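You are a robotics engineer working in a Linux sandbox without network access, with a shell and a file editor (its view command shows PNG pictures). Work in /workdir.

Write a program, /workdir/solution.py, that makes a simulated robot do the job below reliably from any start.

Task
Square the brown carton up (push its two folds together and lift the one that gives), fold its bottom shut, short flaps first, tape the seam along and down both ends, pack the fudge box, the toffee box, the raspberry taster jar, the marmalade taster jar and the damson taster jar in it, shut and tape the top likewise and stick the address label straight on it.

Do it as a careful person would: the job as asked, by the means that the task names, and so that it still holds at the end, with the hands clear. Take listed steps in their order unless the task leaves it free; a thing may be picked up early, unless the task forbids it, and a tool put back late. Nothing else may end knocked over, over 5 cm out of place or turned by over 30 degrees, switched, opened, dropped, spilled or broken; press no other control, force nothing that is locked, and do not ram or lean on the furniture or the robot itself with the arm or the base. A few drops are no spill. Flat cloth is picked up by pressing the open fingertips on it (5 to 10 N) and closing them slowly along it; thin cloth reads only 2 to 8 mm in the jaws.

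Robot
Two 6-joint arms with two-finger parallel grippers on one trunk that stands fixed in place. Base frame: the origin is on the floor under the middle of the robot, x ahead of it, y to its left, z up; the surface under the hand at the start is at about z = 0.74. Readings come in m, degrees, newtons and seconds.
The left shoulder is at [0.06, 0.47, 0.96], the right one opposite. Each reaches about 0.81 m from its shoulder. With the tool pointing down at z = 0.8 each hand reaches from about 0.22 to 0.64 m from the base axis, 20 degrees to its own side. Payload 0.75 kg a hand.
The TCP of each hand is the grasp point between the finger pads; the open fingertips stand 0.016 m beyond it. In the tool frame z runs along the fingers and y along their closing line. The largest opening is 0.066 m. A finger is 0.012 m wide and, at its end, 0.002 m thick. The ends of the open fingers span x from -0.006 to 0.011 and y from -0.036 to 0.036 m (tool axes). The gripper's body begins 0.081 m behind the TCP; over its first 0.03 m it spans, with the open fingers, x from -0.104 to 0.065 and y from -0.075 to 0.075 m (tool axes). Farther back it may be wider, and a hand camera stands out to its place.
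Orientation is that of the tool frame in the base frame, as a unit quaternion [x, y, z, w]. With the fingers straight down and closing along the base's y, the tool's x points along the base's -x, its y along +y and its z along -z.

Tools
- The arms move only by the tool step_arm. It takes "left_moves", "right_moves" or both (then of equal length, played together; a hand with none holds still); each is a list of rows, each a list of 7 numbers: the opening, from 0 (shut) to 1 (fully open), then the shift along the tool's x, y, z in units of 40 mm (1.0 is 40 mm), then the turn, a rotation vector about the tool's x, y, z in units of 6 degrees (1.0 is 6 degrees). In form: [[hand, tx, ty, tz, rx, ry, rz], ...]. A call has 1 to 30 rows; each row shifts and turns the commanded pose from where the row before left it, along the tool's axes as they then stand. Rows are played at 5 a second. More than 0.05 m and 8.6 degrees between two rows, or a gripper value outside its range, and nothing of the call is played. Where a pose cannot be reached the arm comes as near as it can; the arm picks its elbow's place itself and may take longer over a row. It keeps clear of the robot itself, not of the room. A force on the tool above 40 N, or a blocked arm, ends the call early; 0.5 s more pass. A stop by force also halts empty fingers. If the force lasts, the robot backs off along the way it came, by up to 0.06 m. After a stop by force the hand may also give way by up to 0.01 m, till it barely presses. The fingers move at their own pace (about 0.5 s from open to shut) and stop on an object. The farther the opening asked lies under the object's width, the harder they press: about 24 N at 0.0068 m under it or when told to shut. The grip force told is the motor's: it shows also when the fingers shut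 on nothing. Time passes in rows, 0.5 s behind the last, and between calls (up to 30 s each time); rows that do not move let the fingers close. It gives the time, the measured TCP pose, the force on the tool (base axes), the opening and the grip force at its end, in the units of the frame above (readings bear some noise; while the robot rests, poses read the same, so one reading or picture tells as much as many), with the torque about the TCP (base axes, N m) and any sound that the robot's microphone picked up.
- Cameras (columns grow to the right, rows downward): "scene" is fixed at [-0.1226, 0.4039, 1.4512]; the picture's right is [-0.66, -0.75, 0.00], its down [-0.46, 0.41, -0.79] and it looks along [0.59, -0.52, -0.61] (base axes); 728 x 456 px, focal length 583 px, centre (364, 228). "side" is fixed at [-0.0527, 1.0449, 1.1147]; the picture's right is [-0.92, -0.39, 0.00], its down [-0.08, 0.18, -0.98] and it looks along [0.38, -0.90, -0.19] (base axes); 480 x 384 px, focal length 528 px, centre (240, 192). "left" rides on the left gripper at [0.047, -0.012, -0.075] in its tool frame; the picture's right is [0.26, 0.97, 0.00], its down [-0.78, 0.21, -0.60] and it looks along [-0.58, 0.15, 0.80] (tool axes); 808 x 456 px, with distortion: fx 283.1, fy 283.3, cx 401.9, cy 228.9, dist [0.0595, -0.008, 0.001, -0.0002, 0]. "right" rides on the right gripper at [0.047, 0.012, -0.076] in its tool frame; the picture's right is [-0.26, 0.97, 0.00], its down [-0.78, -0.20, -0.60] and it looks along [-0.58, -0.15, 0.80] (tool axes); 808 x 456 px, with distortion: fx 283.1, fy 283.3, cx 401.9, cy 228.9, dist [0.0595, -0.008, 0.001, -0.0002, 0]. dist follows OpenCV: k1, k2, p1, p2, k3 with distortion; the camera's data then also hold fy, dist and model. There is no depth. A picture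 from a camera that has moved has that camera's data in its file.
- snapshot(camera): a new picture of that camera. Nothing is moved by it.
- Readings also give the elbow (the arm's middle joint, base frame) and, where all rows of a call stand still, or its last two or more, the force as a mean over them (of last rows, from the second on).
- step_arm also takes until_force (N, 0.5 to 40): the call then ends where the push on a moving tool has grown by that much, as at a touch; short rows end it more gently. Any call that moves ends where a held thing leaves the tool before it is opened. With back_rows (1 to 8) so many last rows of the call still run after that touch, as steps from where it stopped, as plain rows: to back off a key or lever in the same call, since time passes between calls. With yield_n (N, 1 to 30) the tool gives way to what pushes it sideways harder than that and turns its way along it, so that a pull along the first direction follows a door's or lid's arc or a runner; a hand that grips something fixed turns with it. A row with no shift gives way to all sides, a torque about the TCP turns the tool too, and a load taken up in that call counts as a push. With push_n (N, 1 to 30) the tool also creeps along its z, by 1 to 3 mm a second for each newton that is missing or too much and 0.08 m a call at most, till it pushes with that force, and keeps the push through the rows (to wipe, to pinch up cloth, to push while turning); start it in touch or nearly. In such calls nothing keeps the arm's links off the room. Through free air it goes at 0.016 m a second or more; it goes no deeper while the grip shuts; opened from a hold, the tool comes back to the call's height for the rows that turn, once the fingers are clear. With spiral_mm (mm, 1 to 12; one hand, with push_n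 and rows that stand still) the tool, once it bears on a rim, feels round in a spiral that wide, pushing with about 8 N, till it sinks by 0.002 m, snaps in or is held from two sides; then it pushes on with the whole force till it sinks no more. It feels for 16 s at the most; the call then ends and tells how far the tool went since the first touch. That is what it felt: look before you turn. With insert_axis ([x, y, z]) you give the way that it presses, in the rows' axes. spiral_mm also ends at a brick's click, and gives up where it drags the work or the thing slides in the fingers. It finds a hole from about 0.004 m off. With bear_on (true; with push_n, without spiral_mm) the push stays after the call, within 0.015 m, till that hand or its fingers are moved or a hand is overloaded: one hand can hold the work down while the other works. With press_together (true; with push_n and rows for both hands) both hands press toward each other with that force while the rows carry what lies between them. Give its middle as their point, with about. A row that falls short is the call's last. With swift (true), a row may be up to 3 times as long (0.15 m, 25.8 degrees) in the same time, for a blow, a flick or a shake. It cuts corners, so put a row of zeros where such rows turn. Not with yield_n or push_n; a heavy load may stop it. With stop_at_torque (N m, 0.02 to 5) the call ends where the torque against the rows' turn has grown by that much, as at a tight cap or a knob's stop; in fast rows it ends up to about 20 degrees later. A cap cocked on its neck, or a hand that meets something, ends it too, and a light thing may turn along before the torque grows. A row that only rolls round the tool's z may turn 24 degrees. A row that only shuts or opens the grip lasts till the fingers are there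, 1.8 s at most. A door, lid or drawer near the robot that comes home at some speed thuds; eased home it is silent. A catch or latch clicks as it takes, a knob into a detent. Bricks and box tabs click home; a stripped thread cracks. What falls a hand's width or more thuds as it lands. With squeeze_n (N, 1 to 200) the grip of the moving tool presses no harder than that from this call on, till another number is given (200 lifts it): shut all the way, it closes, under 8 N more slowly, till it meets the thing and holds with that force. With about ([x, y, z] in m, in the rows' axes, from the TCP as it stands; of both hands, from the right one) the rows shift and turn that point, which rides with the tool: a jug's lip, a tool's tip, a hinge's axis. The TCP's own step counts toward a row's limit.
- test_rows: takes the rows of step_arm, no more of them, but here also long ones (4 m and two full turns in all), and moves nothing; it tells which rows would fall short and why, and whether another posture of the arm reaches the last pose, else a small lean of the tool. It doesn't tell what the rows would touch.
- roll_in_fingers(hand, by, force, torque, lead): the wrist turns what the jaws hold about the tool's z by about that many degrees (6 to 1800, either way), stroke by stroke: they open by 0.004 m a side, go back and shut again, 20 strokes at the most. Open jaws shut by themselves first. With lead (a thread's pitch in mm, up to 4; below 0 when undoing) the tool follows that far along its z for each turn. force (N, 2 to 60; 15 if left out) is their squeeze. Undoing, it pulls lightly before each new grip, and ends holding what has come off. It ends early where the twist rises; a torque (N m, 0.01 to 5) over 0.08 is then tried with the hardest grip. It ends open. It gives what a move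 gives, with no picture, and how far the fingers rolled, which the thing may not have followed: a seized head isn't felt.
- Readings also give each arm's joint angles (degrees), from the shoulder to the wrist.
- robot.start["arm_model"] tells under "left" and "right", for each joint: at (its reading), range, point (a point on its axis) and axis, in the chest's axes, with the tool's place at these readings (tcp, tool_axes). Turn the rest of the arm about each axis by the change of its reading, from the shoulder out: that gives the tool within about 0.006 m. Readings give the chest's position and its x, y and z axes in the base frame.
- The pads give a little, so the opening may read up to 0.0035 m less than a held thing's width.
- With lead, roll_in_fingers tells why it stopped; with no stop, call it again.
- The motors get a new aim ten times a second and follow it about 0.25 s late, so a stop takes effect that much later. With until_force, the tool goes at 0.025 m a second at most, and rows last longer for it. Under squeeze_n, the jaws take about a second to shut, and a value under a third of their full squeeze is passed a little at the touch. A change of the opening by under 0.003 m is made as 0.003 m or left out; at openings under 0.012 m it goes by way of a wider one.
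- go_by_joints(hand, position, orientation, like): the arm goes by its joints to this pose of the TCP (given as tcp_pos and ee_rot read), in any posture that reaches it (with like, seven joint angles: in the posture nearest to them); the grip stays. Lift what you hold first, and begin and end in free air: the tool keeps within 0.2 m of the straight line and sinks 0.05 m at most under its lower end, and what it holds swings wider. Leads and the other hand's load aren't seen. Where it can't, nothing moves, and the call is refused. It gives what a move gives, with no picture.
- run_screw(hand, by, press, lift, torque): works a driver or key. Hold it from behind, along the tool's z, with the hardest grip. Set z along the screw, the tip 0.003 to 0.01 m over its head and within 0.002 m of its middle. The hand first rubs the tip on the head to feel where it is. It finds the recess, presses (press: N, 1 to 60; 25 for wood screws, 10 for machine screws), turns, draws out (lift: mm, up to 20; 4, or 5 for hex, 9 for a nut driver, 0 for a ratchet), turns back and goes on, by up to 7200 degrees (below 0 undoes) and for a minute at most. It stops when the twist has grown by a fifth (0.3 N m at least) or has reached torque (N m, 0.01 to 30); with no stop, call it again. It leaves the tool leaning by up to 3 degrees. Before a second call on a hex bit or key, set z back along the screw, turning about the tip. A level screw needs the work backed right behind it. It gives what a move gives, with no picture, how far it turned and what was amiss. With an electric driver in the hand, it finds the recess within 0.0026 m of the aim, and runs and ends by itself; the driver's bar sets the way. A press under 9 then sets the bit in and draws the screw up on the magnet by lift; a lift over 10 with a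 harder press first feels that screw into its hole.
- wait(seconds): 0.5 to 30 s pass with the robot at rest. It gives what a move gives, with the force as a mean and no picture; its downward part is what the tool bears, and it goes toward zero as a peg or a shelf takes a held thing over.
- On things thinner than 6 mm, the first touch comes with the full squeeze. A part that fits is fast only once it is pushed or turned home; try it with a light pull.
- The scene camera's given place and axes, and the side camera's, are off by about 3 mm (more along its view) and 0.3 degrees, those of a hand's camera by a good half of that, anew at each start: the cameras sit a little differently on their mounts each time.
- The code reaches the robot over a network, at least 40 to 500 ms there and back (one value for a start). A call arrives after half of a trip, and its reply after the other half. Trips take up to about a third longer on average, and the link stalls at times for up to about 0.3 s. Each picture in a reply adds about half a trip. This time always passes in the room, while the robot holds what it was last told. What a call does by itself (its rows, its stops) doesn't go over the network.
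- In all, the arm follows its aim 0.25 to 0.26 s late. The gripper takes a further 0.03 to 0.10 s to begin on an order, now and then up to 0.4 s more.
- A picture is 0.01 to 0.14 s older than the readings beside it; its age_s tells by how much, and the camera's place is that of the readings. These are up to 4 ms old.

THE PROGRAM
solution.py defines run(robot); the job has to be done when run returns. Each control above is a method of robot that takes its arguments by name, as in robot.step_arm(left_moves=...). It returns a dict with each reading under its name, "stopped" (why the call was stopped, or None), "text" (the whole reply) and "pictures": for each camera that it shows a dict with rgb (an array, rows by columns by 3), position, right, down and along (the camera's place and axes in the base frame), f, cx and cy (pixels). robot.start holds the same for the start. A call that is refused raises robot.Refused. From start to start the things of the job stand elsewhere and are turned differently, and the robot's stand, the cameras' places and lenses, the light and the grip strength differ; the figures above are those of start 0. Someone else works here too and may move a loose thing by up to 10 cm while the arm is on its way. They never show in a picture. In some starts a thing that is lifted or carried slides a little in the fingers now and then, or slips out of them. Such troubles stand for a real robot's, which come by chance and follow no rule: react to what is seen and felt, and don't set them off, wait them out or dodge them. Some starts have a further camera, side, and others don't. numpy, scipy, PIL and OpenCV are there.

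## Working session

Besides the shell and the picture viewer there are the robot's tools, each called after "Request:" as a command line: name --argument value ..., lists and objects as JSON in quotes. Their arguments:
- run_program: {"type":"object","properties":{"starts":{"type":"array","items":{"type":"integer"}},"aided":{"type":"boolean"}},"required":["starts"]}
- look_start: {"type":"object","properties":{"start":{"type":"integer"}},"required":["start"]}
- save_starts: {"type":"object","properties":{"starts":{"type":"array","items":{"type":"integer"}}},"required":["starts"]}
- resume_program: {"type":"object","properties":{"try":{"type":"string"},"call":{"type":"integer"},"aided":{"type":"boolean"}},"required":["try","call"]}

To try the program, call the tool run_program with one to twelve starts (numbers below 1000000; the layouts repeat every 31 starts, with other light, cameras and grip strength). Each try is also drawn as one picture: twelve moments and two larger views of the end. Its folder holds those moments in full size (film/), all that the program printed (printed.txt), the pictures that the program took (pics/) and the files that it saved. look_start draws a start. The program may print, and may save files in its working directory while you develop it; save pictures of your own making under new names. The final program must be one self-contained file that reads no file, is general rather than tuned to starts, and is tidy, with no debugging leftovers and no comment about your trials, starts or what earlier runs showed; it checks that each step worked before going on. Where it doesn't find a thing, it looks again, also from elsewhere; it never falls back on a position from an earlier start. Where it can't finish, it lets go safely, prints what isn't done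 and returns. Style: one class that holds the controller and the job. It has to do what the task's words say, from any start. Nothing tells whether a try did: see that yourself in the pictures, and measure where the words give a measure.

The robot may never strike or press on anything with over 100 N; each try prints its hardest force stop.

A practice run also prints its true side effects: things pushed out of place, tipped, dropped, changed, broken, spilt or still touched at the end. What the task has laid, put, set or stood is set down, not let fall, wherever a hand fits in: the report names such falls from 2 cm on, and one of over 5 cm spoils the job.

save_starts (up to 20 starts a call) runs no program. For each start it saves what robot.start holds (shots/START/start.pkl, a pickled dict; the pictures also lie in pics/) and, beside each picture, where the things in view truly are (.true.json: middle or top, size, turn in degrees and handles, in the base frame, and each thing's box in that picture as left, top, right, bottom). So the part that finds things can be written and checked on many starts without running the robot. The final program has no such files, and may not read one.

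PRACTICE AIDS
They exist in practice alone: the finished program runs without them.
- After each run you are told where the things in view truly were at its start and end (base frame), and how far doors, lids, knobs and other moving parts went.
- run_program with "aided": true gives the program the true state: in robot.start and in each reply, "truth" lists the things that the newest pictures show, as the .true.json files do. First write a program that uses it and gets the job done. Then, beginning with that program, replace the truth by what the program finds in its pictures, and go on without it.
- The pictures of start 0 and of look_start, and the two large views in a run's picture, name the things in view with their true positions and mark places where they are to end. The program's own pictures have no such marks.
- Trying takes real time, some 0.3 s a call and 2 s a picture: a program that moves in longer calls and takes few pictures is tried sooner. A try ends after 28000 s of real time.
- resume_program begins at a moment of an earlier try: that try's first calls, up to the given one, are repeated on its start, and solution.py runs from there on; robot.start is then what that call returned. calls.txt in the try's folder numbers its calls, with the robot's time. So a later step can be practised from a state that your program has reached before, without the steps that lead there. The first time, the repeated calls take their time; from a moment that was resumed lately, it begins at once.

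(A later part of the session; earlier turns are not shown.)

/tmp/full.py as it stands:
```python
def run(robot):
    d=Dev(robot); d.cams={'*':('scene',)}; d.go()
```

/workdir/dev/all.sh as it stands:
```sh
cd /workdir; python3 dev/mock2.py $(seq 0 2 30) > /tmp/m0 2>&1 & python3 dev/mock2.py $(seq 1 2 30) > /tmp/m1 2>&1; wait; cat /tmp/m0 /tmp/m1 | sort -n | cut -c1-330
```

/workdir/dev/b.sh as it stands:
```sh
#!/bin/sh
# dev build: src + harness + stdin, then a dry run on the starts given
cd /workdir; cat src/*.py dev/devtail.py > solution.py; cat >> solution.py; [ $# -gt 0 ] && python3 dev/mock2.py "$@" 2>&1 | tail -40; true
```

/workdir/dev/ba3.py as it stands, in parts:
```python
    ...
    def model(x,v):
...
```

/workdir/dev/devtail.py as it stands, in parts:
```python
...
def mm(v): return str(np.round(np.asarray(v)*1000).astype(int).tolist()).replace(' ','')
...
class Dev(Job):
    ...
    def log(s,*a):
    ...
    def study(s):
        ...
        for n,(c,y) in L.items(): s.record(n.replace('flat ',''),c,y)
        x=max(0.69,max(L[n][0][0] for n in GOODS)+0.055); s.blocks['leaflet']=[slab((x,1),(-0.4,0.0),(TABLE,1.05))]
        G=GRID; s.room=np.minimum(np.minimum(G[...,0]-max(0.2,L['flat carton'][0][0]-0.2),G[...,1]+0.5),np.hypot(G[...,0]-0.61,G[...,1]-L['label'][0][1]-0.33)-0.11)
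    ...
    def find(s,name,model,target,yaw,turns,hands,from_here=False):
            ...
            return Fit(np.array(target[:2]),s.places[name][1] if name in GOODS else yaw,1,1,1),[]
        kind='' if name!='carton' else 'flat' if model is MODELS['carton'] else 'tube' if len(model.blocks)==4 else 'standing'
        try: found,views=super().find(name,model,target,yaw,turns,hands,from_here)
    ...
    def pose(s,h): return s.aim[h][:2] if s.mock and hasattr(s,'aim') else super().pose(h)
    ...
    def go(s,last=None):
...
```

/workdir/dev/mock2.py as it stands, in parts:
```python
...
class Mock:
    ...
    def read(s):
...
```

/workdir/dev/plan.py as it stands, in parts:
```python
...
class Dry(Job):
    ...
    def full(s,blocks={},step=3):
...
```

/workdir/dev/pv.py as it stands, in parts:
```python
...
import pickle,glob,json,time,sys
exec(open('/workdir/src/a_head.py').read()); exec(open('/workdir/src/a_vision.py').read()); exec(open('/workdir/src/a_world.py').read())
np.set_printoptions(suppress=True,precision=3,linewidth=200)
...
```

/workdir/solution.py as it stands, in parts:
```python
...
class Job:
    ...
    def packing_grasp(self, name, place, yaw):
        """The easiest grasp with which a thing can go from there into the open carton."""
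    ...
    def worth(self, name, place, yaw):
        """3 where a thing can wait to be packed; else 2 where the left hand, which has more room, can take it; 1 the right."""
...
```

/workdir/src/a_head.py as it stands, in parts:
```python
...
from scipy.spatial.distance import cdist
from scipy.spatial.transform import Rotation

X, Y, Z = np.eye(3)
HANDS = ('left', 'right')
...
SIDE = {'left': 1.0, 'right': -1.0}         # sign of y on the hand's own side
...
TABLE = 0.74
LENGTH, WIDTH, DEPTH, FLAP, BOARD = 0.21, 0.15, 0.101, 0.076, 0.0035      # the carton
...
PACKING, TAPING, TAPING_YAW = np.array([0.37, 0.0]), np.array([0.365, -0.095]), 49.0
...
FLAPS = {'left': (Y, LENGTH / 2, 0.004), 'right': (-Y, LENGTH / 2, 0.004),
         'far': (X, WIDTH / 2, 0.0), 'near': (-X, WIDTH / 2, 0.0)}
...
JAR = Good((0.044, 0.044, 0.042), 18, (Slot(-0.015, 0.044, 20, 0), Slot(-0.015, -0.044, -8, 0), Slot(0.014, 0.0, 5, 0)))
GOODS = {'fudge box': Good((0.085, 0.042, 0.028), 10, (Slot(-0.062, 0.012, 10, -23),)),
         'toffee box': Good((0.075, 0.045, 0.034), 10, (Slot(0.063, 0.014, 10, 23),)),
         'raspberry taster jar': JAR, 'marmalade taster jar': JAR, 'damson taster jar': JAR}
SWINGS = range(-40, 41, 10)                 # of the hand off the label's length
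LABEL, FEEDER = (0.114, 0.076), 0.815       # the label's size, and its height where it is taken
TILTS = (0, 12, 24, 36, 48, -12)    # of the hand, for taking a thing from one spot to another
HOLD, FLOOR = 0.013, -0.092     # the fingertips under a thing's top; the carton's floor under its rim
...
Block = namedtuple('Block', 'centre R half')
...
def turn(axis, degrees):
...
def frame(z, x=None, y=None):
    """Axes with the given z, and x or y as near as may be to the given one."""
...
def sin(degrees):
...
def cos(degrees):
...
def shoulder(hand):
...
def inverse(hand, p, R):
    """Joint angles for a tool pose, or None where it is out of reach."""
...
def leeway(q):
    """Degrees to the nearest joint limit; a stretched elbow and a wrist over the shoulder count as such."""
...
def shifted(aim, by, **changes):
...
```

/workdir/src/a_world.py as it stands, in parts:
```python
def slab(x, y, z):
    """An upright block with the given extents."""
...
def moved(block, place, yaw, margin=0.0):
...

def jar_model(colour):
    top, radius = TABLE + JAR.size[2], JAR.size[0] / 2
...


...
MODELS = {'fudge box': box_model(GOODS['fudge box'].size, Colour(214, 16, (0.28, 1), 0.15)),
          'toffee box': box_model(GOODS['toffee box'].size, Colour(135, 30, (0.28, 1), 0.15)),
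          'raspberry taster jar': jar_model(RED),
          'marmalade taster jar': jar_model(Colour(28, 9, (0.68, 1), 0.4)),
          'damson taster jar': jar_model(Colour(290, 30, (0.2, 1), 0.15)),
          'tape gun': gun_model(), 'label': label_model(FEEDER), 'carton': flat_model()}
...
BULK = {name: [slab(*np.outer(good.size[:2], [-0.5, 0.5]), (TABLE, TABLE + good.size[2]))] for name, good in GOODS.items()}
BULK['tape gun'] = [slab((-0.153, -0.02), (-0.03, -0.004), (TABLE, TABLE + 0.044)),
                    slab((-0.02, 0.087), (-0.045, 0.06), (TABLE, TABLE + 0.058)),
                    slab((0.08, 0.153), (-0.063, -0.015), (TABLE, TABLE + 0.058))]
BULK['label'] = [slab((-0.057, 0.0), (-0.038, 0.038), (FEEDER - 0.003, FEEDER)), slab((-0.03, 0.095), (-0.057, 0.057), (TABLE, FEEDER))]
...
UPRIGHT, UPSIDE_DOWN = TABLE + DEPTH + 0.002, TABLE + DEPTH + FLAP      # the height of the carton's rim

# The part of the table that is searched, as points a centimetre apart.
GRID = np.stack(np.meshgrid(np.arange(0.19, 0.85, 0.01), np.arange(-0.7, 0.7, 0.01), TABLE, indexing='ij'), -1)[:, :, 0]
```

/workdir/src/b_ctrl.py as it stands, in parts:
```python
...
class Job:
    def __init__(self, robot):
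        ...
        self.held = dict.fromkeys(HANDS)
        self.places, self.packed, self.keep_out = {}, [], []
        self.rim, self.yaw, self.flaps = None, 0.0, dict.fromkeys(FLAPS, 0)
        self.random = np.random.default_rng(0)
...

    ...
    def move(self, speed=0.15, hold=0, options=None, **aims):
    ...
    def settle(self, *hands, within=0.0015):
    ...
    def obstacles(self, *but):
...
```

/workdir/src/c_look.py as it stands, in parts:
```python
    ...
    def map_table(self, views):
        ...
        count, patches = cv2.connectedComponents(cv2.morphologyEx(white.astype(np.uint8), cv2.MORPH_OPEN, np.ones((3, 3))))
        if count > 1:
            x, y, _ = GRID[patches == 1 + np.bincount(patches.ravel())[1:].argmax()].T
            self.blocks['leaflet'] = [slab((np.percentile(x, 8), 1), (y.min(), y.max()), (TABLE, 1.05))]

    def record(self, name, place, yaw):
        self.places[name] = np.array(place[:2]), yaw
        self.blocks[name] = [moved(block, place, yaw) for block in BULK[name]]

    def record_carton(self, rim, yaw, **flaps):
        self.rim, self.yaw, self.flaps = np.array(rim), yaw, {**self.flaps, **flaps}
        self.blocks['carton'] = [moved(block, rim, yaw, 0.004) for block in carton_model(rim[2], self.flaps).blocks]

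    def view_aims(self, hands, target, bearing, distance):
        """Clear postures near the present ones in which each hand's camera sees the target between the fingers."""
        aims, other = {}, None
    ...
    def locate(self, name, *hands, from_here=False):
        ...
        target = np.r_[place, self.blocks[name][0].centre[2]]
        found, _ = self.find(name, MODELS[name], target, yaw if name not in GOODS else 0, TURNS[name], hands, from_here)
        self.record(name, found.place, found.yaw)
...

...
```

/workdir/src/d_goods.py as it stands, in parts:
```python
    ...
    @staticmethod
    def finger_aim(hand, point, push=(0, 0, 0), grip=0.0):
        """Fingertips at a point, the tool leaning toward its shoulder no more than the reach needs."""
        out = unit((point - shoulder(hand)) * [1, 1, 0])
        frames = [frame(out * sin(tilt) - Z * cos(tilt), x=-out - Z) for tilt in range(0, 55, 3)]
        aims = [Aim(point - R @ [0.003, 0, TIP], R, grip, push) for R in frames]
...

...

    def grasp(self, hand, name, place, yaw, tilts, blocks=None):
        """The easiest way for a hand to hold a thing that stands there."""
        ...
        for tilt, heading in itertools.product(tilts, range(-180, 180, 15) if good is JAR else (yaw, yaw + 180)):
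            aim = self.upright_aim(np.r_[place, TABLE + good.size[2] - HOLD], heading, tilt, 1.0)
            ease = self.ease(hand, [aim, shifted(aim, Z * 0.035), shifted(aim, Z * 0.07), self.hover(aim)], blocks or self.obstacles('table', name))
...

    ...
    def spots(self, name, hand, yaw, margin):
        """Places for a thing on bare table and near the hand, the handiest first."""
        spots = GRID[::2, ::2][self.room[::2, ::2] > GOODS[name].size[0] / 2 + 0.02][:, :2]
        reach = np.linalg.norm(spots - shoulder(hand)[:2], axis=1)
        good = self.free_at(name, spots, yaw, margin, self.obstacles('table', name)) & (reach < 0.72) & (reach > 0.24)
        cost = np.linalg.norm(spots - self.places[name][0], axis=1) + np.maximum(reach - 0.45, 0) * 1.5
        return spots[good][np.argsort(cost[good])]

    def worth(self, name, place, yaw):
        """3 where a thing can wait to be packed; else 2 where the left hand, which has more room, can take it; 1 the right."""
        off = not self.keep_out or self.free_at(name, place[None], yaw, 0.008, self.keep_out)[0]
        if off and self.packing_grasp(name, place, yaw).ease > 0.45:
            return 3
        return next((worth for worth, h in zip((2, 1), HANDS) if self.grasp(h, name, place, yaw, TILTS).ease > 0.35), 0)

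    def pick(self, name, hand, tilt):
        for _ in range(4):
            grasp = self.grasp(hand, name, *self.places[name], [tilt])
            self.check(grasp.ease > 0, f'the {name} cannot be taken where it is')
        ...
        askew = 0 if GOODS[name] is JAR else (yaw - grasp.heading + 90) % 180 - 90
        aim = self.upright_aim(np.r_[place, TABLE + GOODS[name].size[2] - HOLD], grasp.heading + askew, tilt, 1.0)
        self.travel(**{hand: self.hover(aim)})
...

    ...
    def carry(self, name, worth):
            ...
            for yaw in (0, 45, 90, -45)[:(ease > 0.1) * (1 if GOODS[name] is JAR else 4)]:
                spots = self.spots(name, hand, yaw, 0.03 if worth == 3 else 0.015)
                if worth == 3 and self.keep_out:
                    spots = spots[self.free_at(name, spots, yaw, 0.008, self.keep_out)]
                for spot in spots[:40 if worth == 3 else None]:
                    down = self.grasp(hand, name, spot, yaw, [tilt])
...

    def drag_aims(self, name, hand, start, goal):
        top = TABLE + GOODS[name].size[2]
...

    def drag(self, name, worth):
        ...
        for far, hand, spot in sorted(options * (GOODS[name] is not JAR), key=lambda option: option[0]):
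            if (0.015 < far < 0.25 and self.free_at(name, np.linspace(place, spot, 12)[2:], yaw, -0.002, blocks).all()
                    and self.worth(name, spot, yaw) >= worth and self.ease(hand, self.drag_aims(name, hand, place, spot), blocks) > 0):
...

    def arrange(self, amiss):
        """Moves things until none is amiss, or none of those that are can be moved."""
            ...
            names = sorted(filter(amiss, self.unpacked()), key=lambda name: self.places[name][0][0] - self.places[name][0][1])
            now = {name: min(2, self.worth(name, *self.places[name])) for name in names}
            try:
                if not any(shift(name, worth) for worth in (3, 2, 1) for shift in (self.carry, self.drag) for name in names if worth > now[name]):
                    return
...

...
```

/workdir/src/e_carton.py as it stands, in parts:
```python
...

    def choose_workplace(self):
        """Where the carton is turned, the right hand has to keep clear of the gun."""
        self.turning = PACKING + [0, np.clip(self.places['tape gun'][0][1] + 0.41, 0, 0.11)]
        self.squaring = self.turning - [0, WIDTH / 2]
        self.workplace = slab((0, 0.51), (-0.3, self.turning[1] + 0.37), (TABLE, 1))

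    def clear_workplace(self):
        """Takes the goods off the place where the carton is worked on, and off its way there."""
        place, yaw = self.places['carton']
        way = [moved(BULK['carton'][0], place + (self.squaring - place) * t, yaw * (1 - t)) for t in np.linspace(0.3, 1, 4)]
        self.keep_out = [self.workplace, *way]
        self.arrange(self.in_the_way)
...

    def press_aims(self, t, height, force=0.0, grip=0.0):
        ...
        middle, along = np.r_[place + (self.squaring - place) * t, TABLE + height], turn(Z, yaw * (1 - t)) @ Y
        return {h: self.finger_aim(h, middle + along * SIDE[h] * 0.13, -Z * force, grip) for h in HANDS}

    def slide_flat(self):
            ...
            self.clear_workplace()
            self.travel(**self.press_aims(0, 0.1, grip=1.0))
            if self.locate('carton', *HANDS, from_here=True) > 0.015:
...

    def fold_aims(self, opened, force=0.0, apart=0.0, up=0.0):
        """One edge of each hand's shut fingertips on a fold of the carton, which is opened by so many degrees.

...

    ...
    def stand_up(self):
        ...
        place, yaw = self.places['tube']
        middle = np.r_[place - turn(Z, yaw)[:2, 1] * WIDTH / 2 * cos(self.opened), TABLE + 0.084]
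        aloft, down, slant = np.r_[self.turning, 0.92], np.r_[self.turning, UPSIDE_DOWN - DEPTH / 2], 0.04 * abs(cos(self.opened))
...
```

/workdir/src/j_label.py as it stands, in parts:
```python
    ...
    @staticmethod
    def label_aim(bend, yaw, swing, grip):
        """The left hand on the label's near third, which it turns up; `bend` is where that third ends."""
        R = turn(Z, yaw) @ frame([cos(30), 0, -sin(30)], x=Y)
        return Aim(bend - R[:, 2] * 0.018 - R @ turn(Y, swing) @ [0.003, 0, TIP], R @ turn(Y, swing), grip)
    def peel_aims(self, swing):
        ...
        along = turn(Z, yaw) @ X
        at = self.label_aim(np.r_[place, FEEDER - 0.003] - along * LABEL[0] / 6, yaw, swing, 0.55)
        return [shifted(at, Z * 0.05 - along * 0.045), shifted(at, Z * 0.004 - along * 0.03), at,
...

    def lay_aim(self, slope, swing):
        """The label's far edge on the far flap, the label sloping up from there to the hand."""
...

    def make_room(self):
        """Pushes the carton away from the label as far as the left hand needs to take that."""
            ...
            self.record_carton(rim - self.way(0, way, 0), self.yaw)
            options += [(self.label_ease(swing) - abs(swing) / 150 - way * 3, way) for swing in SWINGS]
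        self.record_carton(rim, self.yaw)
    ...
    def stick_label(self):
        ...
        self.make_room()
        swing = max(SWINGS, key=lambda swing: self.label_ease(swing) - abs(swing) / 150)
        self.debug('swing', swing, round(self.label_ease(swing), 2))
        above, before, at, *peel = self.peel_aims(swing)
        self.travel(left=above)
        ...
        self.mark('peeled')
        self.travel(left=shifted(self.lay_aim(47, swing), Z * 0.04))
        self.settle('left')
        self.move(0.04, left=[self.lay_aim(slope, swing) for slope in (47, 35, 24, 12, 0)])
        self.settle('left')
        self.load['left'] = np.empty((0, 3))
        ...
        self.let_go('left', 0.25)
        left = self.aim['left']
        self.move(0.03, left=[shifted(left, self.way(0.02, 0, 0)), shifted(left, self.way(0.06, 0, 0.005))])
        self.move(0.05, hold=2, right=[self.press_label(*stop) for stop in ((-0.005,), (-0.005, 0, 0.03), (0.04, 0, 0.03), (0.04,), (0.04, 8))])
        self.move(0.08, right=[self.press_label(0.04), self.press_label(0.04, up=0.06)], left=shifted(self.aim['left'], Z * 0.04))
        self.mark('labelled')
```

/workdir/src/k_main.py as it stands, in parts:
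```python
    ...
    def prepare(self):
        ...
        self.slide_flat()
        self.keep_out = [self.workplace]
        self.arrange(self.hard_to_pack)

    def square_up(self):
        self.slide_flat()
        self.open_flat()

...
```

View /workdir/pics/a.png

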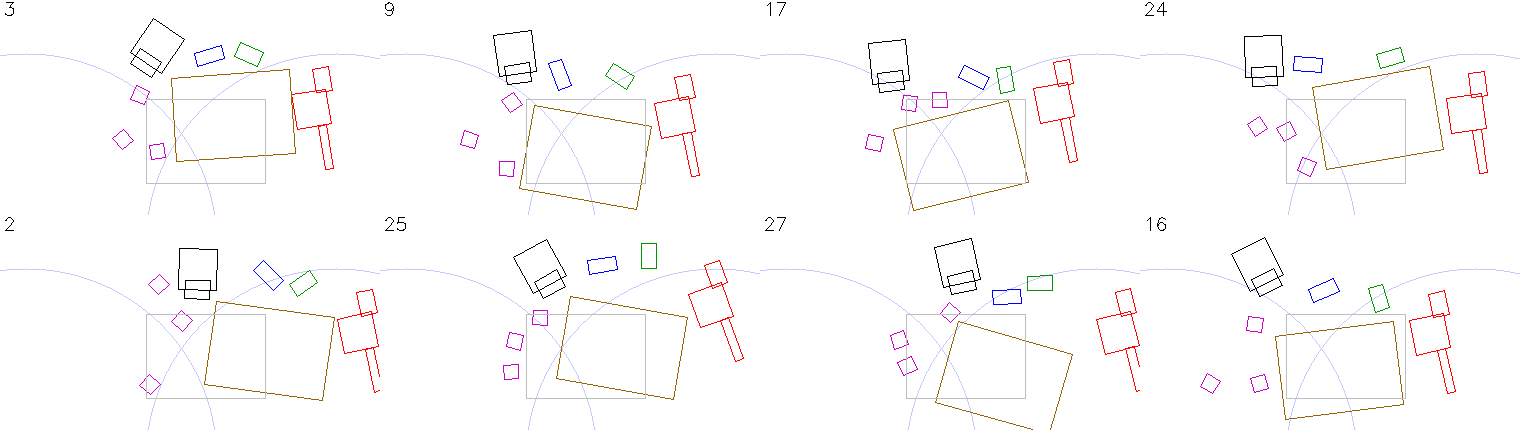

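```bash
cd /workdir && python3 - <<'EOF'
def sub(f,*pairs):
    s=open(f).read()
    for a,b in zip(pairs[::2],pairs[1::2]):
        assert a in s,(f,a); s=s.replace(a,b)
    open(f,'w').write(s)
open('dev/sub.py','w').write('''def sub(f,*pairs):
    f='/workdir/'+f; s=open(f).read()
    for a,b in zip(pairs[::2],pairs[1::2]):
        assert a in s,(f,a); s=s.replace(a,b)
    open(f,'w').write(s)
def cut(f,a,b,new):
    f='/workdir/'+f; s=open(f).read(); i=s.index(a); j=s.index(b,i) if b else len(s); open(f,'w').write(s[:i]+new+s[j:])
''')
sub('src/a_world.py','def jar_model(','''def raised(model, by):
    return model._replace(blocks=[block._replace(centre=block.centre + Z * by) for block in model.blocks],
                          rings=[(x, y, z + by, radius) for x, y, z, radius in model.rings], spots=np.add(model.spots, Z * by))


def jar_model(''')
sub('src/c_look.py','''        self.blocks[name] = [moved(block, place, yaw) for block in BULK[name]]
''','''        self.blocks[name] = [moved(block._replace(centre=block.centre + Z * self.underlay(name, place)), place, yaw) for block in BULK[name]]

    def on_flat(self, places, margin=0.0):
        """Which of the places lie on the carton while it is flat."""
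        place, yaw = self.places.get('carton', (np.full(2, np.inf), 0))
        return self.opened == 0 and (np.abs((places - place) @ turn(Z, yaw)[:2, :2]) < BULK['carton'][0].half[:2] - margin).all(-1)

    def underlay(self, name, place):
        return 0.011 if name in GOODS and self.on_flat(place) else 0.0
''',"found, _ = self.find(name, MODELS[name], target,","found, _ = self.find(name, raised(MODELS[name], self.underlay(name, place)), target,")
sub('src/c_look.py',"""        place, yaw = self.places.get('carton', (np.full(2, np.inf), 0))
        return self.opened == 0 and (np.abs(""","""        if self.opened or 'carton' not in self.places:
            return False
        place, yaw = self.places['carton']
        return (np.abs(""")
sub('src/b_ctrl.py',"self.rim, self.yaw, self.flaps = None, 0.0,","self.opened, self.rim, self.yaw, self.flaps = 0, None, 0.0,")
sub('dev/devtail.py',"'flat' if model is MODELS['carton']","'flat' if model.colour")
sub('src/d_goods.py',"np.r_[place, TABLE + good.size[2] - HOLD]","self.grip_point(name, place)","np.r_[place, TABLE + GOODS[name].size[2] - HOLD]","self.grip_point(name, place)",
'''    def grasp(self''','''    def grip_point(self, name, place):
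        return np.r_[place, TABLE + self.underlay(name, place) + GOODS[name].size[2] - HOLD]

    def grasp(self''',
'''        good = self.free_at(name, spots, yaw, margin, self.obstacles('table', name)) & (reach < 0.72) & (reach > 0.24)
''','''        good = self.free_at(name, spots, yaw, margin, self.blocks['carton']) | self.on_flat(spots, 0.06)
        good &= self.free_at(name, spots, yaw, margin, self.obstacles('table', 'carton', name)) & (reach < 0.72) & (reach > 0.24)
''','Places for a thing on bare table and near the hand','Places for a thing near the hand, on bare table or on the flat carton',
"self.free_at(name, np.linspace(place, spot, 12)[2:], yaw, -0.002, blocks).all()","not self.on_flat(place)\n                    and self.free_at(name, np.linspace(place, spot, 12)[2:], yaw, -0.002, blocks).all()")
sub('src/k_main.py','''        self.keep_out = [self.workplace]
        self.arrange(self.hard_to_pack)
''','''        self.keep_out = [self.workplace]
        self.arrange(self.hard_to_pack)
        if any(map(self.hard_to_pack, GOODS)):
            self.keep_out.append(slab((0, 1), (-1, 0), (TABLE, 1)))     # the right hand's side is too crowded
            self.arrange(self.hard_to_pack)
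''')
sub('src/e_carton.py','''        return {h: self.finger_aim(h, middle + along * SIDE[h] * 0.13, -Z * force, grip) for h in HANDS}''',
'''        return {h: self.finger_aim(h, middle + along * spread, -Z * force, grip) for h, spread in zip(HANDS, self.spread)}

    def choose_spread(self):
        """Sets the fingertips on the flat carton as far apart as the things round it allow."""
        def ease(spread):
            self.spread = spread
            poses = [self.press_aims(t, 0.008) for t in (0, 0.5, 1)] + [self.press_aims(t, 0.1, grip=1.0) for t in (0, 1)]
            return min(0.6, *(self.ease(h, [pose[h] for pose in poses], self.obstacles('table', 'carton')) for h in HANDS))
        self.spread = max(((0.13, -0.13), (0.15, -0.1), (0.11, -0.15), (0.16, -0.07)), key=ease)''',
'''            self.travel(**self.press_aims(0, 0.1, grip=1.0))''','''            self.choose_spread()
            self.travel(**self.press_aims(0, 0.1, grip=1.0))''')
EOF
cat > /tmp/r.py <<'EOF'
def run(robot):
    d=Dev(robot); d.go(9)
EOF
export OMP_NUM_THREADS=1 OPENBLAS_NUM_THREADS=1; sh dev/b.sh < /tmp/r.py; sh dev/all.sh | sed 's/dragged/D/g;s/done 9//' | cut -c1-250; cat shots/*/pics/*.true.json | grep -o '"name": "[^"]*"' | grep -v carton | sort | uniq -c
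```

```text
0  642 s carries 5
1  655 s D fud 1 [62,-7] [55,-14] carries 5 3/tube/r/tape g-1
2  644 s carries 5
3 failed 8 packed Mishap('the toffee box cannot be taken where 561 s D fud 3 [63,-8] [55,-20] WARN recover packed the toffee box cannot be taken where it is WARN failed 8 packed the toffee box cannot be taken where it is @ ['pack_next', 'pick', 'chec
4  631 s carries 4 2/set/r/fudge -2
5  623 s carries 4 2/set/r/fudge -2
6  614 s D fud 3 [63,-19] [57,-20] carries 3
7  606 s carries 4 2/set/r/fudge -2
8  635 s D fud 3 [68,-13] [59,-20] D tof 3 [67,-25] [61,-32] carries 3
9  642 s carries 5 2/set/r/tape g-13 2/touched/r/tape g-13 2/pushed/r/tape g-1 3/tube/r/tape g-9
10  638 s D fud 1 [61,-12] [55,-12] carries 4 2/set/r/fudge -2
11  644 s carries 5 2/set/r/fudge -2
12  648 s D tof 3 [63,-12] [57,-18] D fud 2 [60,8] [59,6] carries 4
13  657 s D fud 2 [61,7] [57,8] carries 5 1/set/l/fudge 0 2/set/r/tape g0 2/touched/r/tape g1 2/pushed/r/tape g1 3/tube/r/tape g-7 6/down/r/tape g1
14  628 s D fud 3 [69,-17] [59,-20] D tof 3 [59,-28] [59,-30] carries 4
15  654 s D fud 2 [54,12] [53,16] carries 5
16  639 s carries 5 2/set/r/tape g-19 2/touched/r/tape g-14 2/pushed/r/tape g-1 3/tube/r/tape g-9
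17  668 s carries 5
18  621 s D fud 3 [63,-7] [57,-16] carries 4 2/set/r/tape g1
19  707 s D fud 1 [62,-6] [57,-10] carries 7
20  616 s D fud 3 [64,9] [55,16] carries 3
21  661 s D fud 2 [62,-6] [57,2] carries 5
22  648 s carries 5
23  625 s D fud 3 [62,-7] [57,-20] carries 3
24 failed 8 flared Mishap('the toffee box cannot be taken where 475 s WARN recover flared the toffee box cannot be taken where it is WARN failed 8 flared the toffee box cannot be taken where it is @ ['pack_next', 'pick', 'check', 'check'] carries 3 2
25  644 s D fud 3 [65,-12] [57,-20] carries 5
26  622 s carries 4
27  618 s carries 3
28  659 s D fud 3 [62,-5] [57,-22] D tof 3 [57,-30] [57,-32] carries 4
29  623 s carries 5
30  639 s D fud 1 [59,-6] [55,-12] carries 4 2/set/r/fudge -3 2/set/r/tape g1
    124 "name": "address label"
    124 "name": "damson taster jar"
    124 "name": "fudge box"
      4 "name": "label feeder"
    124 "name": "marmalade taster jar"
    124 "name": "raspberry taster jar"
     16 "name": "red tape gun"
      4 "name": "teal t-shirt"
    124 "name": "toffee box"
```

```bash
cd /workdir && cat > /tmp/r.py <<'EOF'
def run(robot):
    d=Dev(robot); d.go(2)
    o='DBG gun %s turn %s'%(mm(d.places['tape gun'][0]),mm(d.turning))
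    for n in ('fudge box','toffee box'): p,y=d.places[n]; o+=f" | {n[:3]} {mm(p/10)} {y:.0f} w{d.worth(n,p,y)} pk{d.packing_grasp(n,p,y).ease:.2f} {[round(d.grasp(h,n,p,y,TILTS).ease,2) for h in HANDS]}"
    d.level=dict.fromkeys(HANDS,0)
    for a in (d.fold_aims(2,apart=0.014),d.fold_aims(76,apart=0.06,up=0.03),d.press_aims(1,0.1,grip=1.0)):
        o+=' '+str([round(1000*d.clearance('right',inverse('right',*a['right'][:2]),a['right'].grip,d.blocks[n])) for n in ('tape gun','fudge box')])
    d.log(o); print('x')
EOF
export OMP_NUM_THREADS=1 OPENBLAS_NUM_THREADS=1; sh dev/b.sh 3 24 9 16 13 4 < /tmp/r.py | cut -c1-330
```

```text
3 x 121 s dragged fud 3 [63,-8] [55,-20] DBG gun [437,-407] turn [370,3] | fud [33,52] 45 w3 pk0.86 [np.float64(0.99), np.float64(-1.02)] | tof [64,-20] -113 w0 pk-1.03 [np.float64(-1.01), np.float64(-0.13)] [8, 738] [154, 692] [124, 617] carries 5
24 x 70 s DBG gun [424,-452] turn [370,0] | fud [60,4] 86 w0 pk-1.04 [np.float64(-1.01), np.float64(-1.02)] | tof [62,-21] -74 w0 pk-1.03 [np.float64(-1.01), np.float64(-1.02)] [1, 337] [170, 327] [158, 257] carries 3
9 x 109 s DBG gun [413,-359] turn [370,51] | fud [37,60] 0 w3 pk0.77 [np.float64(0.99), np.float64(-1.0)] | tof [57,-18] 58 w1 pk0.44 [np.float64(-1.02), np.float64(0.92)] [-13, 792] [153, 745] [122, 665] carries 5
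16 x 104 s DBG gun [408,-344] turn [370,66] | fud [47,64] 0 w3 pk0.96 [np.float64(0.98), np.float64(-1.0)] | tof [57,-20] 0 w3 pk0.91 [np.float64(-1.02), np.float64(0.97)] [-19, 817] [153, 771] [121, 687] carries 5
13 x 120 s dragged fud 2 [61,7] [57,8] DBG gun [431,-326] turn [370,84] | fud [47,64] 0 w3 pk0.96 [np.float64(0.98), np.float64(-1.01)] | tof [57,-18] 0 w3 pk0.74 [np.float64(-1.02), np.float64(0.94)] [0, 800] [154, 754] [126, 669] carries 5 1/set/l/fudge 0
4 x 94 s DBG gun [433,-451] turn [370,0] | fud [37,-34] 0 w3 pk0.77 [np.float64(-1.0), np.float64(0.69)] | tof [59,-28] 0 w3 pk0.86 [np.float64(-1.0), np.float64(0.96)] [3, 1] [170, 178] [159, 110] carries 4
```

```bash
cd /workdir && python3 - <<'EOF'
exec(open('dev/sub.py').read())
sub('src/a_world.py','''                    slab((-0.02, 0.087), (-0.045, 0.06), (TABLE, TABLE + 0.058)),
                    slab((0.08, 0.153), (-0.063, -0.015), (TABLE, TABLE + 0.058))]''','''                    slab((0.06, 0.153), (-0.063, -0.015), (TABLE, TABLE + 0.058)),
                    *(moved(slab((-0.053, 0.053), (-0.022, 0.022), (TABLE, TABLE + 0.056)), (0.034, 0.0085), yaw) for yaw in range(0, 180, 45))]''')
cut('src/c_look.py','''        if count > 1:''','''    def record(''','''        if count > 1:
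            patch = patches == 1 + np.bincount(patches.ravel())[1:].argmax()
            foot = GRID[patch.argmax(0), np.arange(patch.shape[1])][patch.any(0)]
            foot = foot[foot[:, 0] < np.percentile(foot[:, 0], 30) + 0.04]
            slope, _, _, _ = theilslopes(foot[:, 0], foot[:, 1])
            y = (foot[0, 1] + foot[-1, 1]) / 2
            self.record_leaflet((np.percentile(foot[:, 0] - slope * (foot[:, 1] - y), 30) - 0.005, y), -math.degrees(slope), np.ptp(foot[:, 1]))

    def record_leaflet(self, foot, yaw, width):
        """It leans back from its foot."""
        R, half = turn(Y, 16), np.array([0.05, width / 2, 0.16])
        self.blocks['leaflet'] = [moved(Block(Z * TABLE + R @ (half * [1, 0, 1]), R, half), foot, yaw)]

''')
sub('src/a_head.py','from scipy.spatial.transform import Rotation\n','from scipy.spatial.transform import Rotation\nfrom scipy.stats import theilslopes\n')
sub('dev/devtail.py',"x=max(0.69,max(L[n][0][0] for n in GOODS)+0.055); s.blocks['leaflet']=[slab((x,1),(-0.4,0.0),(TABLE,1.05))]","s.record_leaflet((max(0.675,max(L[n][0][0] for n in GOODS)+0.055),-0.25),0,0.44)")
sub('src/d_goods.py','''    def finger_aim(hand, point, push=(0, 0, 0), grip=0.0):
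        """Fingertips at a point, the tool leaning toward its shoulder no more than the reach needs."""''','''    def finger_aim(hand, point, least=0, push=(0, 0, 0), grip=0.0):
        """Fingertips at a point, the tool leaning toward its shoulder by the least tilt, or as the reach needs."""''',"for tilt in range(0, 55, 3)]","for tilt in range(least, 55, 3)]")
sub('src/e_carton.py',"middle + along * spread, -Z * force, grip)","middle + along * spread, 0, -Z * force, grip)")
cut('src/d_goods.py','    def drag_aims(','    def arrange(','''    def drag_aims(self, name, hand, goal):
        """The easiest way for a fingertip on a box to take it to the goal: its ease and its aims."""
        start, top = self.places[name][0], TABLE + GOODS[name].size[2]
        ways = [[self.finger_aim(hand, np.r_[start + (goal - start) * t, top], tilt) for t in np.linspace(0, 1, 4)] for tilt in (0, 24, 39)]
        return max(((min(0.5, self.ease(hand, [self.hover(aims[0]), *aims], self.obstacles('table', name))), aims) for aims in ways),
                   key=lambda option: option[0])

    def drag(self, name, worth):
        """Draws a box to a spot of that worth under a fingertip; tells whether there was a way to."""
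        (place, yaw), blocks = self.places[name], self.obstacles('table', name)
        if GOODS[name] is JAR or self.on_flat(place):
            return False
        options = [(np.linalg.norm(spot - place), h, spot) for h in HANDS for spot in self.spots(name, h, yaw, 0.008)]
        for far, hand, spot in sorted(options, key=lambda option: option[0]):
            if (0.015 < far < 0.25 and self.free_at(name, np.linspace(place, spot, 12)[2:], yaw, -0.002, blocks).all()
                    and self.worth(name, spot, yaw) >= worth and self.drag_aims(name, hand, spot)[0] > 0):
                break
        else:
            return False
        self.travel(**{hand: self.hover(self.drag_aims(name, hand, spot)[1][0])})
        if self.locate(name, hand, from_here=True) < 0.01:
            aims = self.drag_aims(name, hand, spot)[1]
            self.travel(**{hand: shifted(aims[0], Z * 0.03)})
            self.settle(hand, within=0.003)
            self.move(0.05, **{hand: [aims[0], *(aim._replace(push=-Z * 4) for aim in aims), aims[-1]]})
            self.move(**{hand: [shifted(aims[-1], Z * 0.02), self.hover(aims[-1])]})
            self.record(name, spot, yaw)
            self.locate(name, hand, from_here=True)
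        return True

''')
cut('src/e_carton.py','    def choose_workplace(','    def clear_workplace(','''    def choose_workplace(self):
        """The carton is squared up and turned as far to the left as it takes to keep the right hand off the gun."""
        def room(left):
            self.turning = PACKING + [0, left]
            self.squaring = self.turning - [0, WIDTH / 2]
            poses = self.fold_aims(2, apart=0.014, flat=(self.squaring, 0)), self.clamp_aims(np.r_[self.turning, TUBE_GRIP], 0, 90, apart=0.03)
            return min(0.6, self.ease('right', [pose['right'] for pose in poses], self.blocks['tape gun']))
        room(max(np.arange(0, 0.135, 0.01), key=room))
        self.workplace = slab((0, 0.51), (-1, self.turning[1] + 0.37), (TABLE, 1))

''')
sub('src/e_carton.py',"def fold_aims(self, opened, force=0.0, apart=0.0, up=0.0):","def fold_aims(self, opened, force=0.0, apart=0.0, up=0.0, flat=None):",
"""        place, yaw = self.places['carton']
        R, line, aims""","""        place, yaw = flat or self.places['carton']
        R, line, aims""","* WIDTH / 2 * cos(self.opened), TABLE + 0.084]","* WIDTH / 2 * cos(self.opened), TUBE_GRIP]")
sub('src/a_world.py',"# The part of the table","TUBE_GRIP = TABLE + 0.092       # the height at which it is clamped while it lies on a wall\n\n# The part of the table")
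sub('src/b_ctrl.py',"        self.places, self.packed,","        self.level = dict.fromkeys(HANDS, 0.0)              # where each hand feels the table, less its height\n        self.places, self.packed,")
EOF
cat > /tmp/r.py <<'EOF'
def run(robot):
    d=Dev(robot); d.go(9); d.log('DBG',mm(d.turning[1:])); print('done',d.stage)
EOF
export OMP_NUM_THREADS=1 OPENBLAS_NUM_THREADS=1; sh dev/b.sh < /tmp/r.py; sh dev/all.sh | sed 's/dragged/D/g;s/done 9//;s/carries/c/;s/DBG//' | cut -c1-250
```

```text
0  593 s  [0] c 3
1  641 s D fud 1 [62,-7] [55,-14]  [60] c 5
2  631 s  [0] c 4
3  649 s D fud 1 [63,-8] [55,-16]  [10] c 5
4  601 s  [0] c 3
5  610 s  [0] c 4
6  625 s  [0] c 4
7  613 s  [0] c 4
8  623 s D fud 3 [68,-13] [59,-20] D tof 3 [67,-25] [61,-32]  [0] c 3
9  650 s  [100] c 5
10  631 s D fud 1 [61,-12] [55,-12]  [0] c 4
11  643 s  [0] c 5
12  652 s D tof 3 [63,-12] [57,-18] D fud 2 [60,8] [59,6]  [50] c 4
13  658 s D fud 2 [61,7] [57,8]  [110] c 5 1/set/l/fudge 0
14  649 s D fud 3 [69,-17] [59,-20] D tof 3 [59,-28] [59,-30]  [0] c 4
15  619 s D fud 2 [54,12] [53,16]  [0] c 4
16  670 s  [120] c 5
17  669 s  [20] c 5
18  604 s D fud 3 [63,-7] [57,-16]  [0] c 3
19  703 s D fud 1 [62,-6] [57,-10]  [0] c 7
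20  623 s D fud 3 [64,9] [55,16]  [80] c 3
21  650 s D fud 2 [62,-6] [57,2]  [30] c 5
22  592 s  [0] c 3
23  584 s D fud 3 [62,-7] [57,-20]  [0] c 2
24 done 8 547 s D tof 3 [62,-21] [57,-20] WARN recover packed the fudge box cannot be taken where it is WARN failed 8 packed the fudge box cannot be taken where it is @ ['pack_next', 'pick', 'check', 'check']  [0] c 5
25  634 s D fud 3 [65,-12] [57,-20]  [0] c 5
26  623 s  [0] c 4
27  596 s  [0] c 3
28  650 s D fud 2 [62,-5] [55,0]  [0] c 5
29  630 s  [0] c 5
30  621 s D fud 1 [59,-6] [55,-12]  [0] c 4
```

```bash
cd /workdir && python3 - <<'EOF'
exec(open('dev/sub.py').read())
sub('src/d_goods.py','''        start, top = self.places[name][0], TABLE + GOODS[name].size[2]
        ways = [[self.finger_aim(hand, np.r_[start + (goal - start) * t, top], tilt) for t in np.linspace(0, 1, 4)] for tilt in (0, 24, 39)]
''','''        (start, yaw), (length, _, height) = self.places[name], GOODS[name].size
        along = turn(Z, yaw)[:2, 0]
        end = along * (length / 2 - 0.017) * np.sign(along @ (goal - start))
        ways = [[self.finger_aim(hand, np.r_[start + end * off + (goal - start) * t, TABLE + height], tilt) for t in np.linspace(0, 1, 4)]
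                for off in (0, 1) for tilt in (0, 24, 39)]
''',"range(least, 55, 3)","range(least, 61, 3)")
EOF
cat > /tmp/r2.py <<'EOF'
def run(robot):
    d=Dev(robot); d.study(); d.record_carton(np.r_[TAPING,UPRIGHT],TAPING_YAW,**dict.fromkeys(FLAPS,90))
    for n in GOODS: del d.blocks[n]
    o='DBG %s %.0f'%(mm(d.places['label'][0]/10),d.places['label'][1])
    for sw in range(-50,51,10):
        a=d.peel_aims(sw); o+=f" {sw}:{min(leeway(inverse('left',x.p,x.R)) for x in a):.0f}"
    if robot.i==2:
      for pitch in (0,15,30):
        o+='\n 0 0 DBG lay%d '%pitch
        for sw in range(-50,51,10):
            A=[shifted(d.lay_aim(47,sw),Z*0.04),d.lay_aim(47,sw),d.lay_aim(0,sw)]; Rp=turn(d.way(0,1,0),-pitch)
            Q=[inverse('left',x.p+x.R[:,2]*0.03-Rp@x.R[:,2]*0.03,Rp@x.R) for x in A]
            o+=f" {sw}:{min(map(leeway,Q)):.0f}"+(str(np.degrees(Q[2][3:]).round()) if Q[2] is not None and sw in(-40,0) else '')
    d.log(o); print('x')
EOF
export OMP_NUM_THREADS=1 OPENBLAS_NUM_THREADS=1; sh dev/b.sh 24 < /tmp/r.py | cut -c1-200;  sh dev/b.sh 2 25 27 11 18 14 0 < /tmp/r2.py | sed 's/DBG/\n/g' | cut -c1-200
```

```text
24 done 8 547 s dragged tof 3 [62,-21] [57,-20] WARN recover packed the fudge box cannot be taken where it is WARN failed 8 packed the fudge box cannot be taken where it is @ ['pack_next', 'pick', 'ch
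2 x 4 s 
 [60,-5] -1 -50:6 -40:-6 -30:5 -20:7 -10:1 0:-90 10:-90 20:-90 30:-90 40:-90 50:-90 0 
 lay0  -50:-8 -40:-5[119.  39. 149.] -30:-2 -20:-3 -10:-2 0:12[-117.   26.   44.] 10:25 20:25 30:19 40:12 50:1 0 
 lay15  -50:21 -40:25[137.  52. 122.] -30:15 -20:-6 -10:8 0:24[-140.   46.   68.] 10:24 20:20 30:15 40:9 50:1 0 
 lay30  -50:16 -40:18[145.  67. 106.] -30:9 -20:-8 -10:5 0:18[-148.   67.   76.] 10:16 20:13 30:9 40:4 50:-4 carries 0
25 x 4 s 
 [62,5] 29 -50:14 -40:13 -30:9 -20:3 -10:-90 0:-90 10:-90 20:-90 30:-90 40:-90 50:-90 carries 0
27 x 4 s 
 [62,-6] 13 -50:4 -40:3 -30:-2 -20:-90 -10:-90 0:-90 10:-90 20:-90 30:-90 40:-90 50:-90 carries 0
11 x 4 s 
 [56,0] 11 -50:-2 -40:16 -30:17 -20:14 -10:8 0:-2 10:-90 20:-90 30:-90 40:-90 50:-90 carries 0
18 x 4 s 
 [64,11] 19 -50:-9 -40:13 -30:18 -20:15 -10:10 0:3 10:-90 20:-90 30:-90 40:-90 50:-90 carries 0
14 x 4 s 
 [60,7] 13 -50:-10 -40:13 -30:18 -20:18 -10:14 0:7 10:-4 20:-90 30:-90 40:-90 50:-90 carries 0
0 x 4 s 
 [63,7] 0 -50:16 -40:5 -30:3 -20:11 -10:16 0:12 10:5 20:-8 30:-90 40:-90 50:-90 carries 0
```

```bash
cd /workdir && python3 - <<'EOF'
exec(open('dev/sub.py').read())
sub('src/a_head.py',"SWINGS = range(-40, 41, 10)                 # of the hand off the label's length","SWINGS = list(itertools.product(range(-50, 41, 10), (30, 45)))      # the hand off the label's length; its slope in laying")
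sub('src/j_label.py','''    def label_aim(bend, yaw, swing, grip):''','''    def label_aim(bend, yaw, grip, swing, pitch):''',"frame([cos(30), 0, -sin(30)], x=Y)","frame([cos(pitch), 0, -sin(pitch)], x=Y)",
"yaw, swing, 0.55)","yaw, 0.55, swing, 30)")
cut('src/j_label.py','    def lay_aim(','    def make_room(','''    def lay_aims(self, swing, pitch):
        """The hanging label comes down on the far flap, then sinks flat about its far edge."""
        free, slopes = LABEL[0] * 2 / 3, np.linspace(26 + 0.7 * pitch, 0, 5)
        bends = [self.on_carton(free * cos(slope) - LABEL[0] / 2, 0.036, 0.003 + free * sin(slope)) for slope in slopes]
        return [self.label_aim(bend, self.yaw - 90, 0.0, swing, pitch) for bend in (bends[0] + Z * 0.04, *bends)]

    def label_ease(self, swing, pitch):
        ease = min(self.ease('left', self.peel_aims(swing), self.obstacles('label')),
                   self.ease('left', self.lay_aims(swing, pitch), self.obstacles('carton')), 0.7)
        return ease - abs(swing) / 250 - (pitch - 30) / 150

''')
sub('src/j_label.py',"options += [(self.label_ease(swing) - abs(swing) / 150 - way * 3, way) for swing in SWINGS]","options += [(self.label_ease(*swing) - way * 3, way) for swing in SWINGS]",
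"""        swing = max(SWINGS, key=lambda swing: self.label_ease(swing) - abs(swing) / 150)
        self.debug('swing', swing, round(self.label_ease(swing), 2))
""","""        swing, pitch = max(SWINGS, key=lambda swing: self.label_ease(*swing))
        self.debug('swing', swing, pitch, round(self.label_ease(swing, pitch), 2))
""","""        self.travel(left=shifted(self.lay_aim(47, swing), Z * 0.04))
        self.settle('left')
        self.move(0.04, left=[self.lay_aim(slope, swing) for slope in (47, 35, 24, 12, 0)])
""","""        above, *laying = self.lay_aims(swing, pitch)
        self.travel(left=above)
        self.settle('left')
        self.move(0.04, left=laying)
""")
EOF
cat > /tmp/r2.py <<'EOF'
def run(robot):
    d=Dev(robot); d.go(2); n='fudge box'; p,y=d.places[n]; o='DBG'
    for h in HANDS:
        for spot in d.spots(n,h,y,0.008):
            if np.linalg.norm(spot-p)<0.25 and not d.on_flat(spot) and d.worth(n,spot,y): o+=f" {h[0]}{mm(spot/10)}w{d.worth(n,spot,y)}f{int(d.free_at(n,np.linspace(p,spot,12)[2:],y,-0.002,d.obstacles('table',n)).all())}e{d.drag_aims(n,h,spot)[0]:.1f}"
    d.log(o,mm(d.places['label'][0]),d.places['label'][1]); print('x')
EOF
export OMP_NUM_THREADS=1 OPENBLAS_NUM_THREADS=1; sh dev/b.sh 24 < /tmp/r2.py | cut -c1-900
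```

```text
24 x 120 s dragged tof 3 [62,-21] [57,-20] DBG l[41,18]w2f0e0.5 l[43,20]w2f0e0.5 l[43,18]w2f0e0.5 l[45,22]w2f0e0.1 l[45,20]w2f0e0.4 l[45,18]w2f0e0.5 l[47,22]w2f0e-0.0 l[47,20]w2f0e-0.0 l[47,24]w2f0e-0.3 l[47,18]w2f0e-0.1 l[49,22]w2f0e-0.2 l[49,24]w2f0e-0.4 l[49,26]w2f0e-0.7 l[51,24]w2f0e-0.4 l[51,26]w2f0e-0.7 l[53,26]w2f0e-0.7 r[55,-8]w1f1e-1.0 r[55,-10]w1f1e-1.0 r[55,-12]w1f1e-1.0 r[55,-14]w1f1e-1.0 r[55,-16]w1f1e-1.0 r[55,-18]w1f1e-1.0 r[55,-20]w1f1e-1.0 r[57,-12]w1f1e-1.0 r[57,-14]w1f1e-1.0 r[57,-16]w1f1e-1.0 r[57,-18]w1f1e-1.0 r[57,-20]w1f1e-1.0 r[59,-16]w1f1e-1.0 r[59,-18]w1f1e-1.0 r[59,-20]w1f1e-1.0 [596,174] 2.0 carries 5
```

```bash
cd /workdir && python3 - <<'EOF'
exec(open('dev/sub.py').read())
cut('src/d_goods.py','    def worth(','    def pick(','''    def worth(self, name, place, yaw):
        """4 where a thing can wait to be packed, 3 where the left hand, which has more room, can take it,
        2 where the right hand can, and 1 where that can at least touch it."""
        off = not self.keep_out or self.free_at(name, place[None], yaw, 0.008, self.keep_out)[0]
        if off and self.packing_grasp(name, place, yaw).ease > 0.45:
            return 4
        near = np.linalg.norm(place - shoulder('right')[:2]) < 0.68
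        return next((worth for worth, h in zip((3, 2), HANDS) if self.grasp(h, name, place, yaw, TILTS).ease > 0.35), int(near))

''')
sub('src/d_goods.py',"0.03 if worth == 3","0.03 if worth == 4","if worth == 3 and","if worth == 4 and","40 if worth == 3","40 if worth == 4","min(2, self.worth(","min(3, self.worth(","for worth in (3, 2, 1)","for worth in (4, 3, 2, 1)")
EOF
export OMP_NUM_THREADS=1 OPENBLAS_NUM_THREADS=1; sh dev/b.sh < /tmp/full.py; sh dev/all.sh | sed 's/dragged \(...\) . \S* \S*/D\1/g;s/done 13//;s/carries/c/;s/DBG//' | cut -c1-200
```

```text
0  892 s swing 0 30 0.7 c 3
1  946 s Dfud swing 0 30 0.7 c 5
2 failed 11 laid Mishap('the left hand cannot reach [ 0.317 -0 928 s  nudged 0.03 swing -30 45 0.1 WARN failed 11 laid the left hand cannot reach [ 0.317 -0.038  0.871] @ ['move', 'follow', 'rows', 's
3  955 s Dfud swing 20 30 0.62 c 5
4  910 s swing 0 30 0.7 c 3
5  911 s swing 0 30 0.63 c 4
6  939 s  nudged 0.03 swing 10 30 0.66 c 4
7  914 s swing 0 30 0.57 c 4
8  928 s Dfud Dtof swing 20 30 0.62 c 3
9  958 s swing 0 30 0.7 c 5
10  932 s Dfud swing 0 30 0.7 c 4
11 failed 11 laid Mishap('the left hand cannot reach [ 0.299 -0 948 s  nudged 0.05 swing -30 45 0.27 WARN failed 11 laid the left hand cannot reach [ 0.299 -0.049  0.872] @ ['move', 'follow', 'rows', 
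12  972 s Dtof Dfud swing 0 30 0.7 c 4
13  966 s Dfud swing 0 30 0.7 c 5 1/set/l/fudge 0
14  951 s Dfud Dtof swing 0 30 0.48 c 4
15  923 s Dfud swing 0 30 0.7 c 4
16  981 s swing 0 30 0.7 c 5
17  980 s swing 0 30 0.7 c 5
18 failed 11 laid Mishap('the left hand cannot reach [ 0.317 -0 902 s Dfud  nudged 0.03 swing -30 45 0.29 WARN failed 11 laid the left hand cannot reach [ 0.317 -0.038  0.871] @ ['move', 'follow', 'ro
19  1020 s Dfud Dfud swing 0 30 0.7 c 7
20  943 s Dfud swing 0 30 0.7 c 3
21  959 s Dfud swing 0 30 0.7 c 5
22  895 s swing 0 30 0.7 c 3
23  893 s Dfud swing 0 30 0.56 c 2
24  965 s Dtof Dfud Dfud swing 0 30 0.7 c 4
25 failed 11 laid Mishap('the left hand cannot reach [ 0.317 -0 940 s Dfud  nudged 0.03 swing -30 45 0.29 WARN failed 11 laid the left hand cannot reach [ 0.317 -0.038  0.871] @ ['move', 'follow', 'ro
26  925 s swing 0 30 0.7 c 4
27 failed 11 laid Mishap('the left hand cannot reach [ 0.297 -0 901 s  nudged 0.07 swing -40 45 -0.08 WARN failed 11 laid the left hand cannot reach [ 0.297 -0.07   0.869] @ ['move', 'follow', 'rows',
28  956 s Dfud swing 0 30 0.7 c 5
29  940 s swing 0 30 0.68 c 5
30  928 s Dfud swing 0 30 0.7 c 4
```

```bash
cd /workdir && python3 - <<'EOF'
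exec(open('dev/sub.py').read())
sub('src/j_label.py','''then sinks flat about its far edge."""''','''then sinks flat about its far edge; last, the hand draws back."""''',
'''        return [self.label_aim(bend, self.yaw - 90, 0.0, swing, pitch) for bend in (bends[0] + Z * 0.04, *bends)]''',
'''        aims = [self.label_aim(bend, self.yaw - 90, 0.0, swing, pitch) for bend in (bends[0] + Z * 0.04, *bends)]
        return [*aims, shifted(aims[-1], aims[-1].R[:, 2] * [-0.055, -0.055, -0.03], grip=0.25)]''',
"above, *laying = self.lay_aims","above, *laying, back = self.lay_aims",
'''        left = self.aim['left']
        self.move(0.03, left=[shifted(left, self.way(0.02, 0, 0)), shifted(left, self.way(0.06, 0, 0.005))])
''','''        self.move(0.03, left=back)
        self.travel(left=self.rest_aim('left'))
''',"((-0.005,), (-0.005, 0, 0.03), (0.04, 0, 0.03), (0.04,), (0.04, 8))","((-0.005,), (-0.005, 0, 0.012), (0.04, 0, 0.012), (0.04,), (0.04, 8))",
", left=shifted(self.aim['left'], Z * 0.04))",")")
EOF
export OMP_NUM_THREADS=1 OPENBLAS_NUM_THREADS=1; sh dev/b.sh 0 2 11 18 25 27 < /tmp/full.py | sed 's/dragged \(...\) . \S* \S*/D\1/g;s/done 13//;s/carries/c/;s/DBG//' | cut -c1-300
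```

```text
0  896 s swing 0 30 0.7 c 3
2  947 s  nudged 0.07 swing -30 45 0.1 c 4
11  963 s  nudged 0.07 swing -10 30 0.32 c 5
18  913 s Dfud swing 0 30 0.18 c 3
25  960 s Dfud  nudged 0.07 swing -30 45 0.1 c 5
27 failed 11 taped Mishap('the left hand cannot reach [ 0.532 - 850 s swing 0 30 -1.0 WARN failed 11 taped the left hand cannot reach [ 0.532 -0.08   0.879] @ ['attempt', 'stick_label', 'travel', 'solve'] c 3
```

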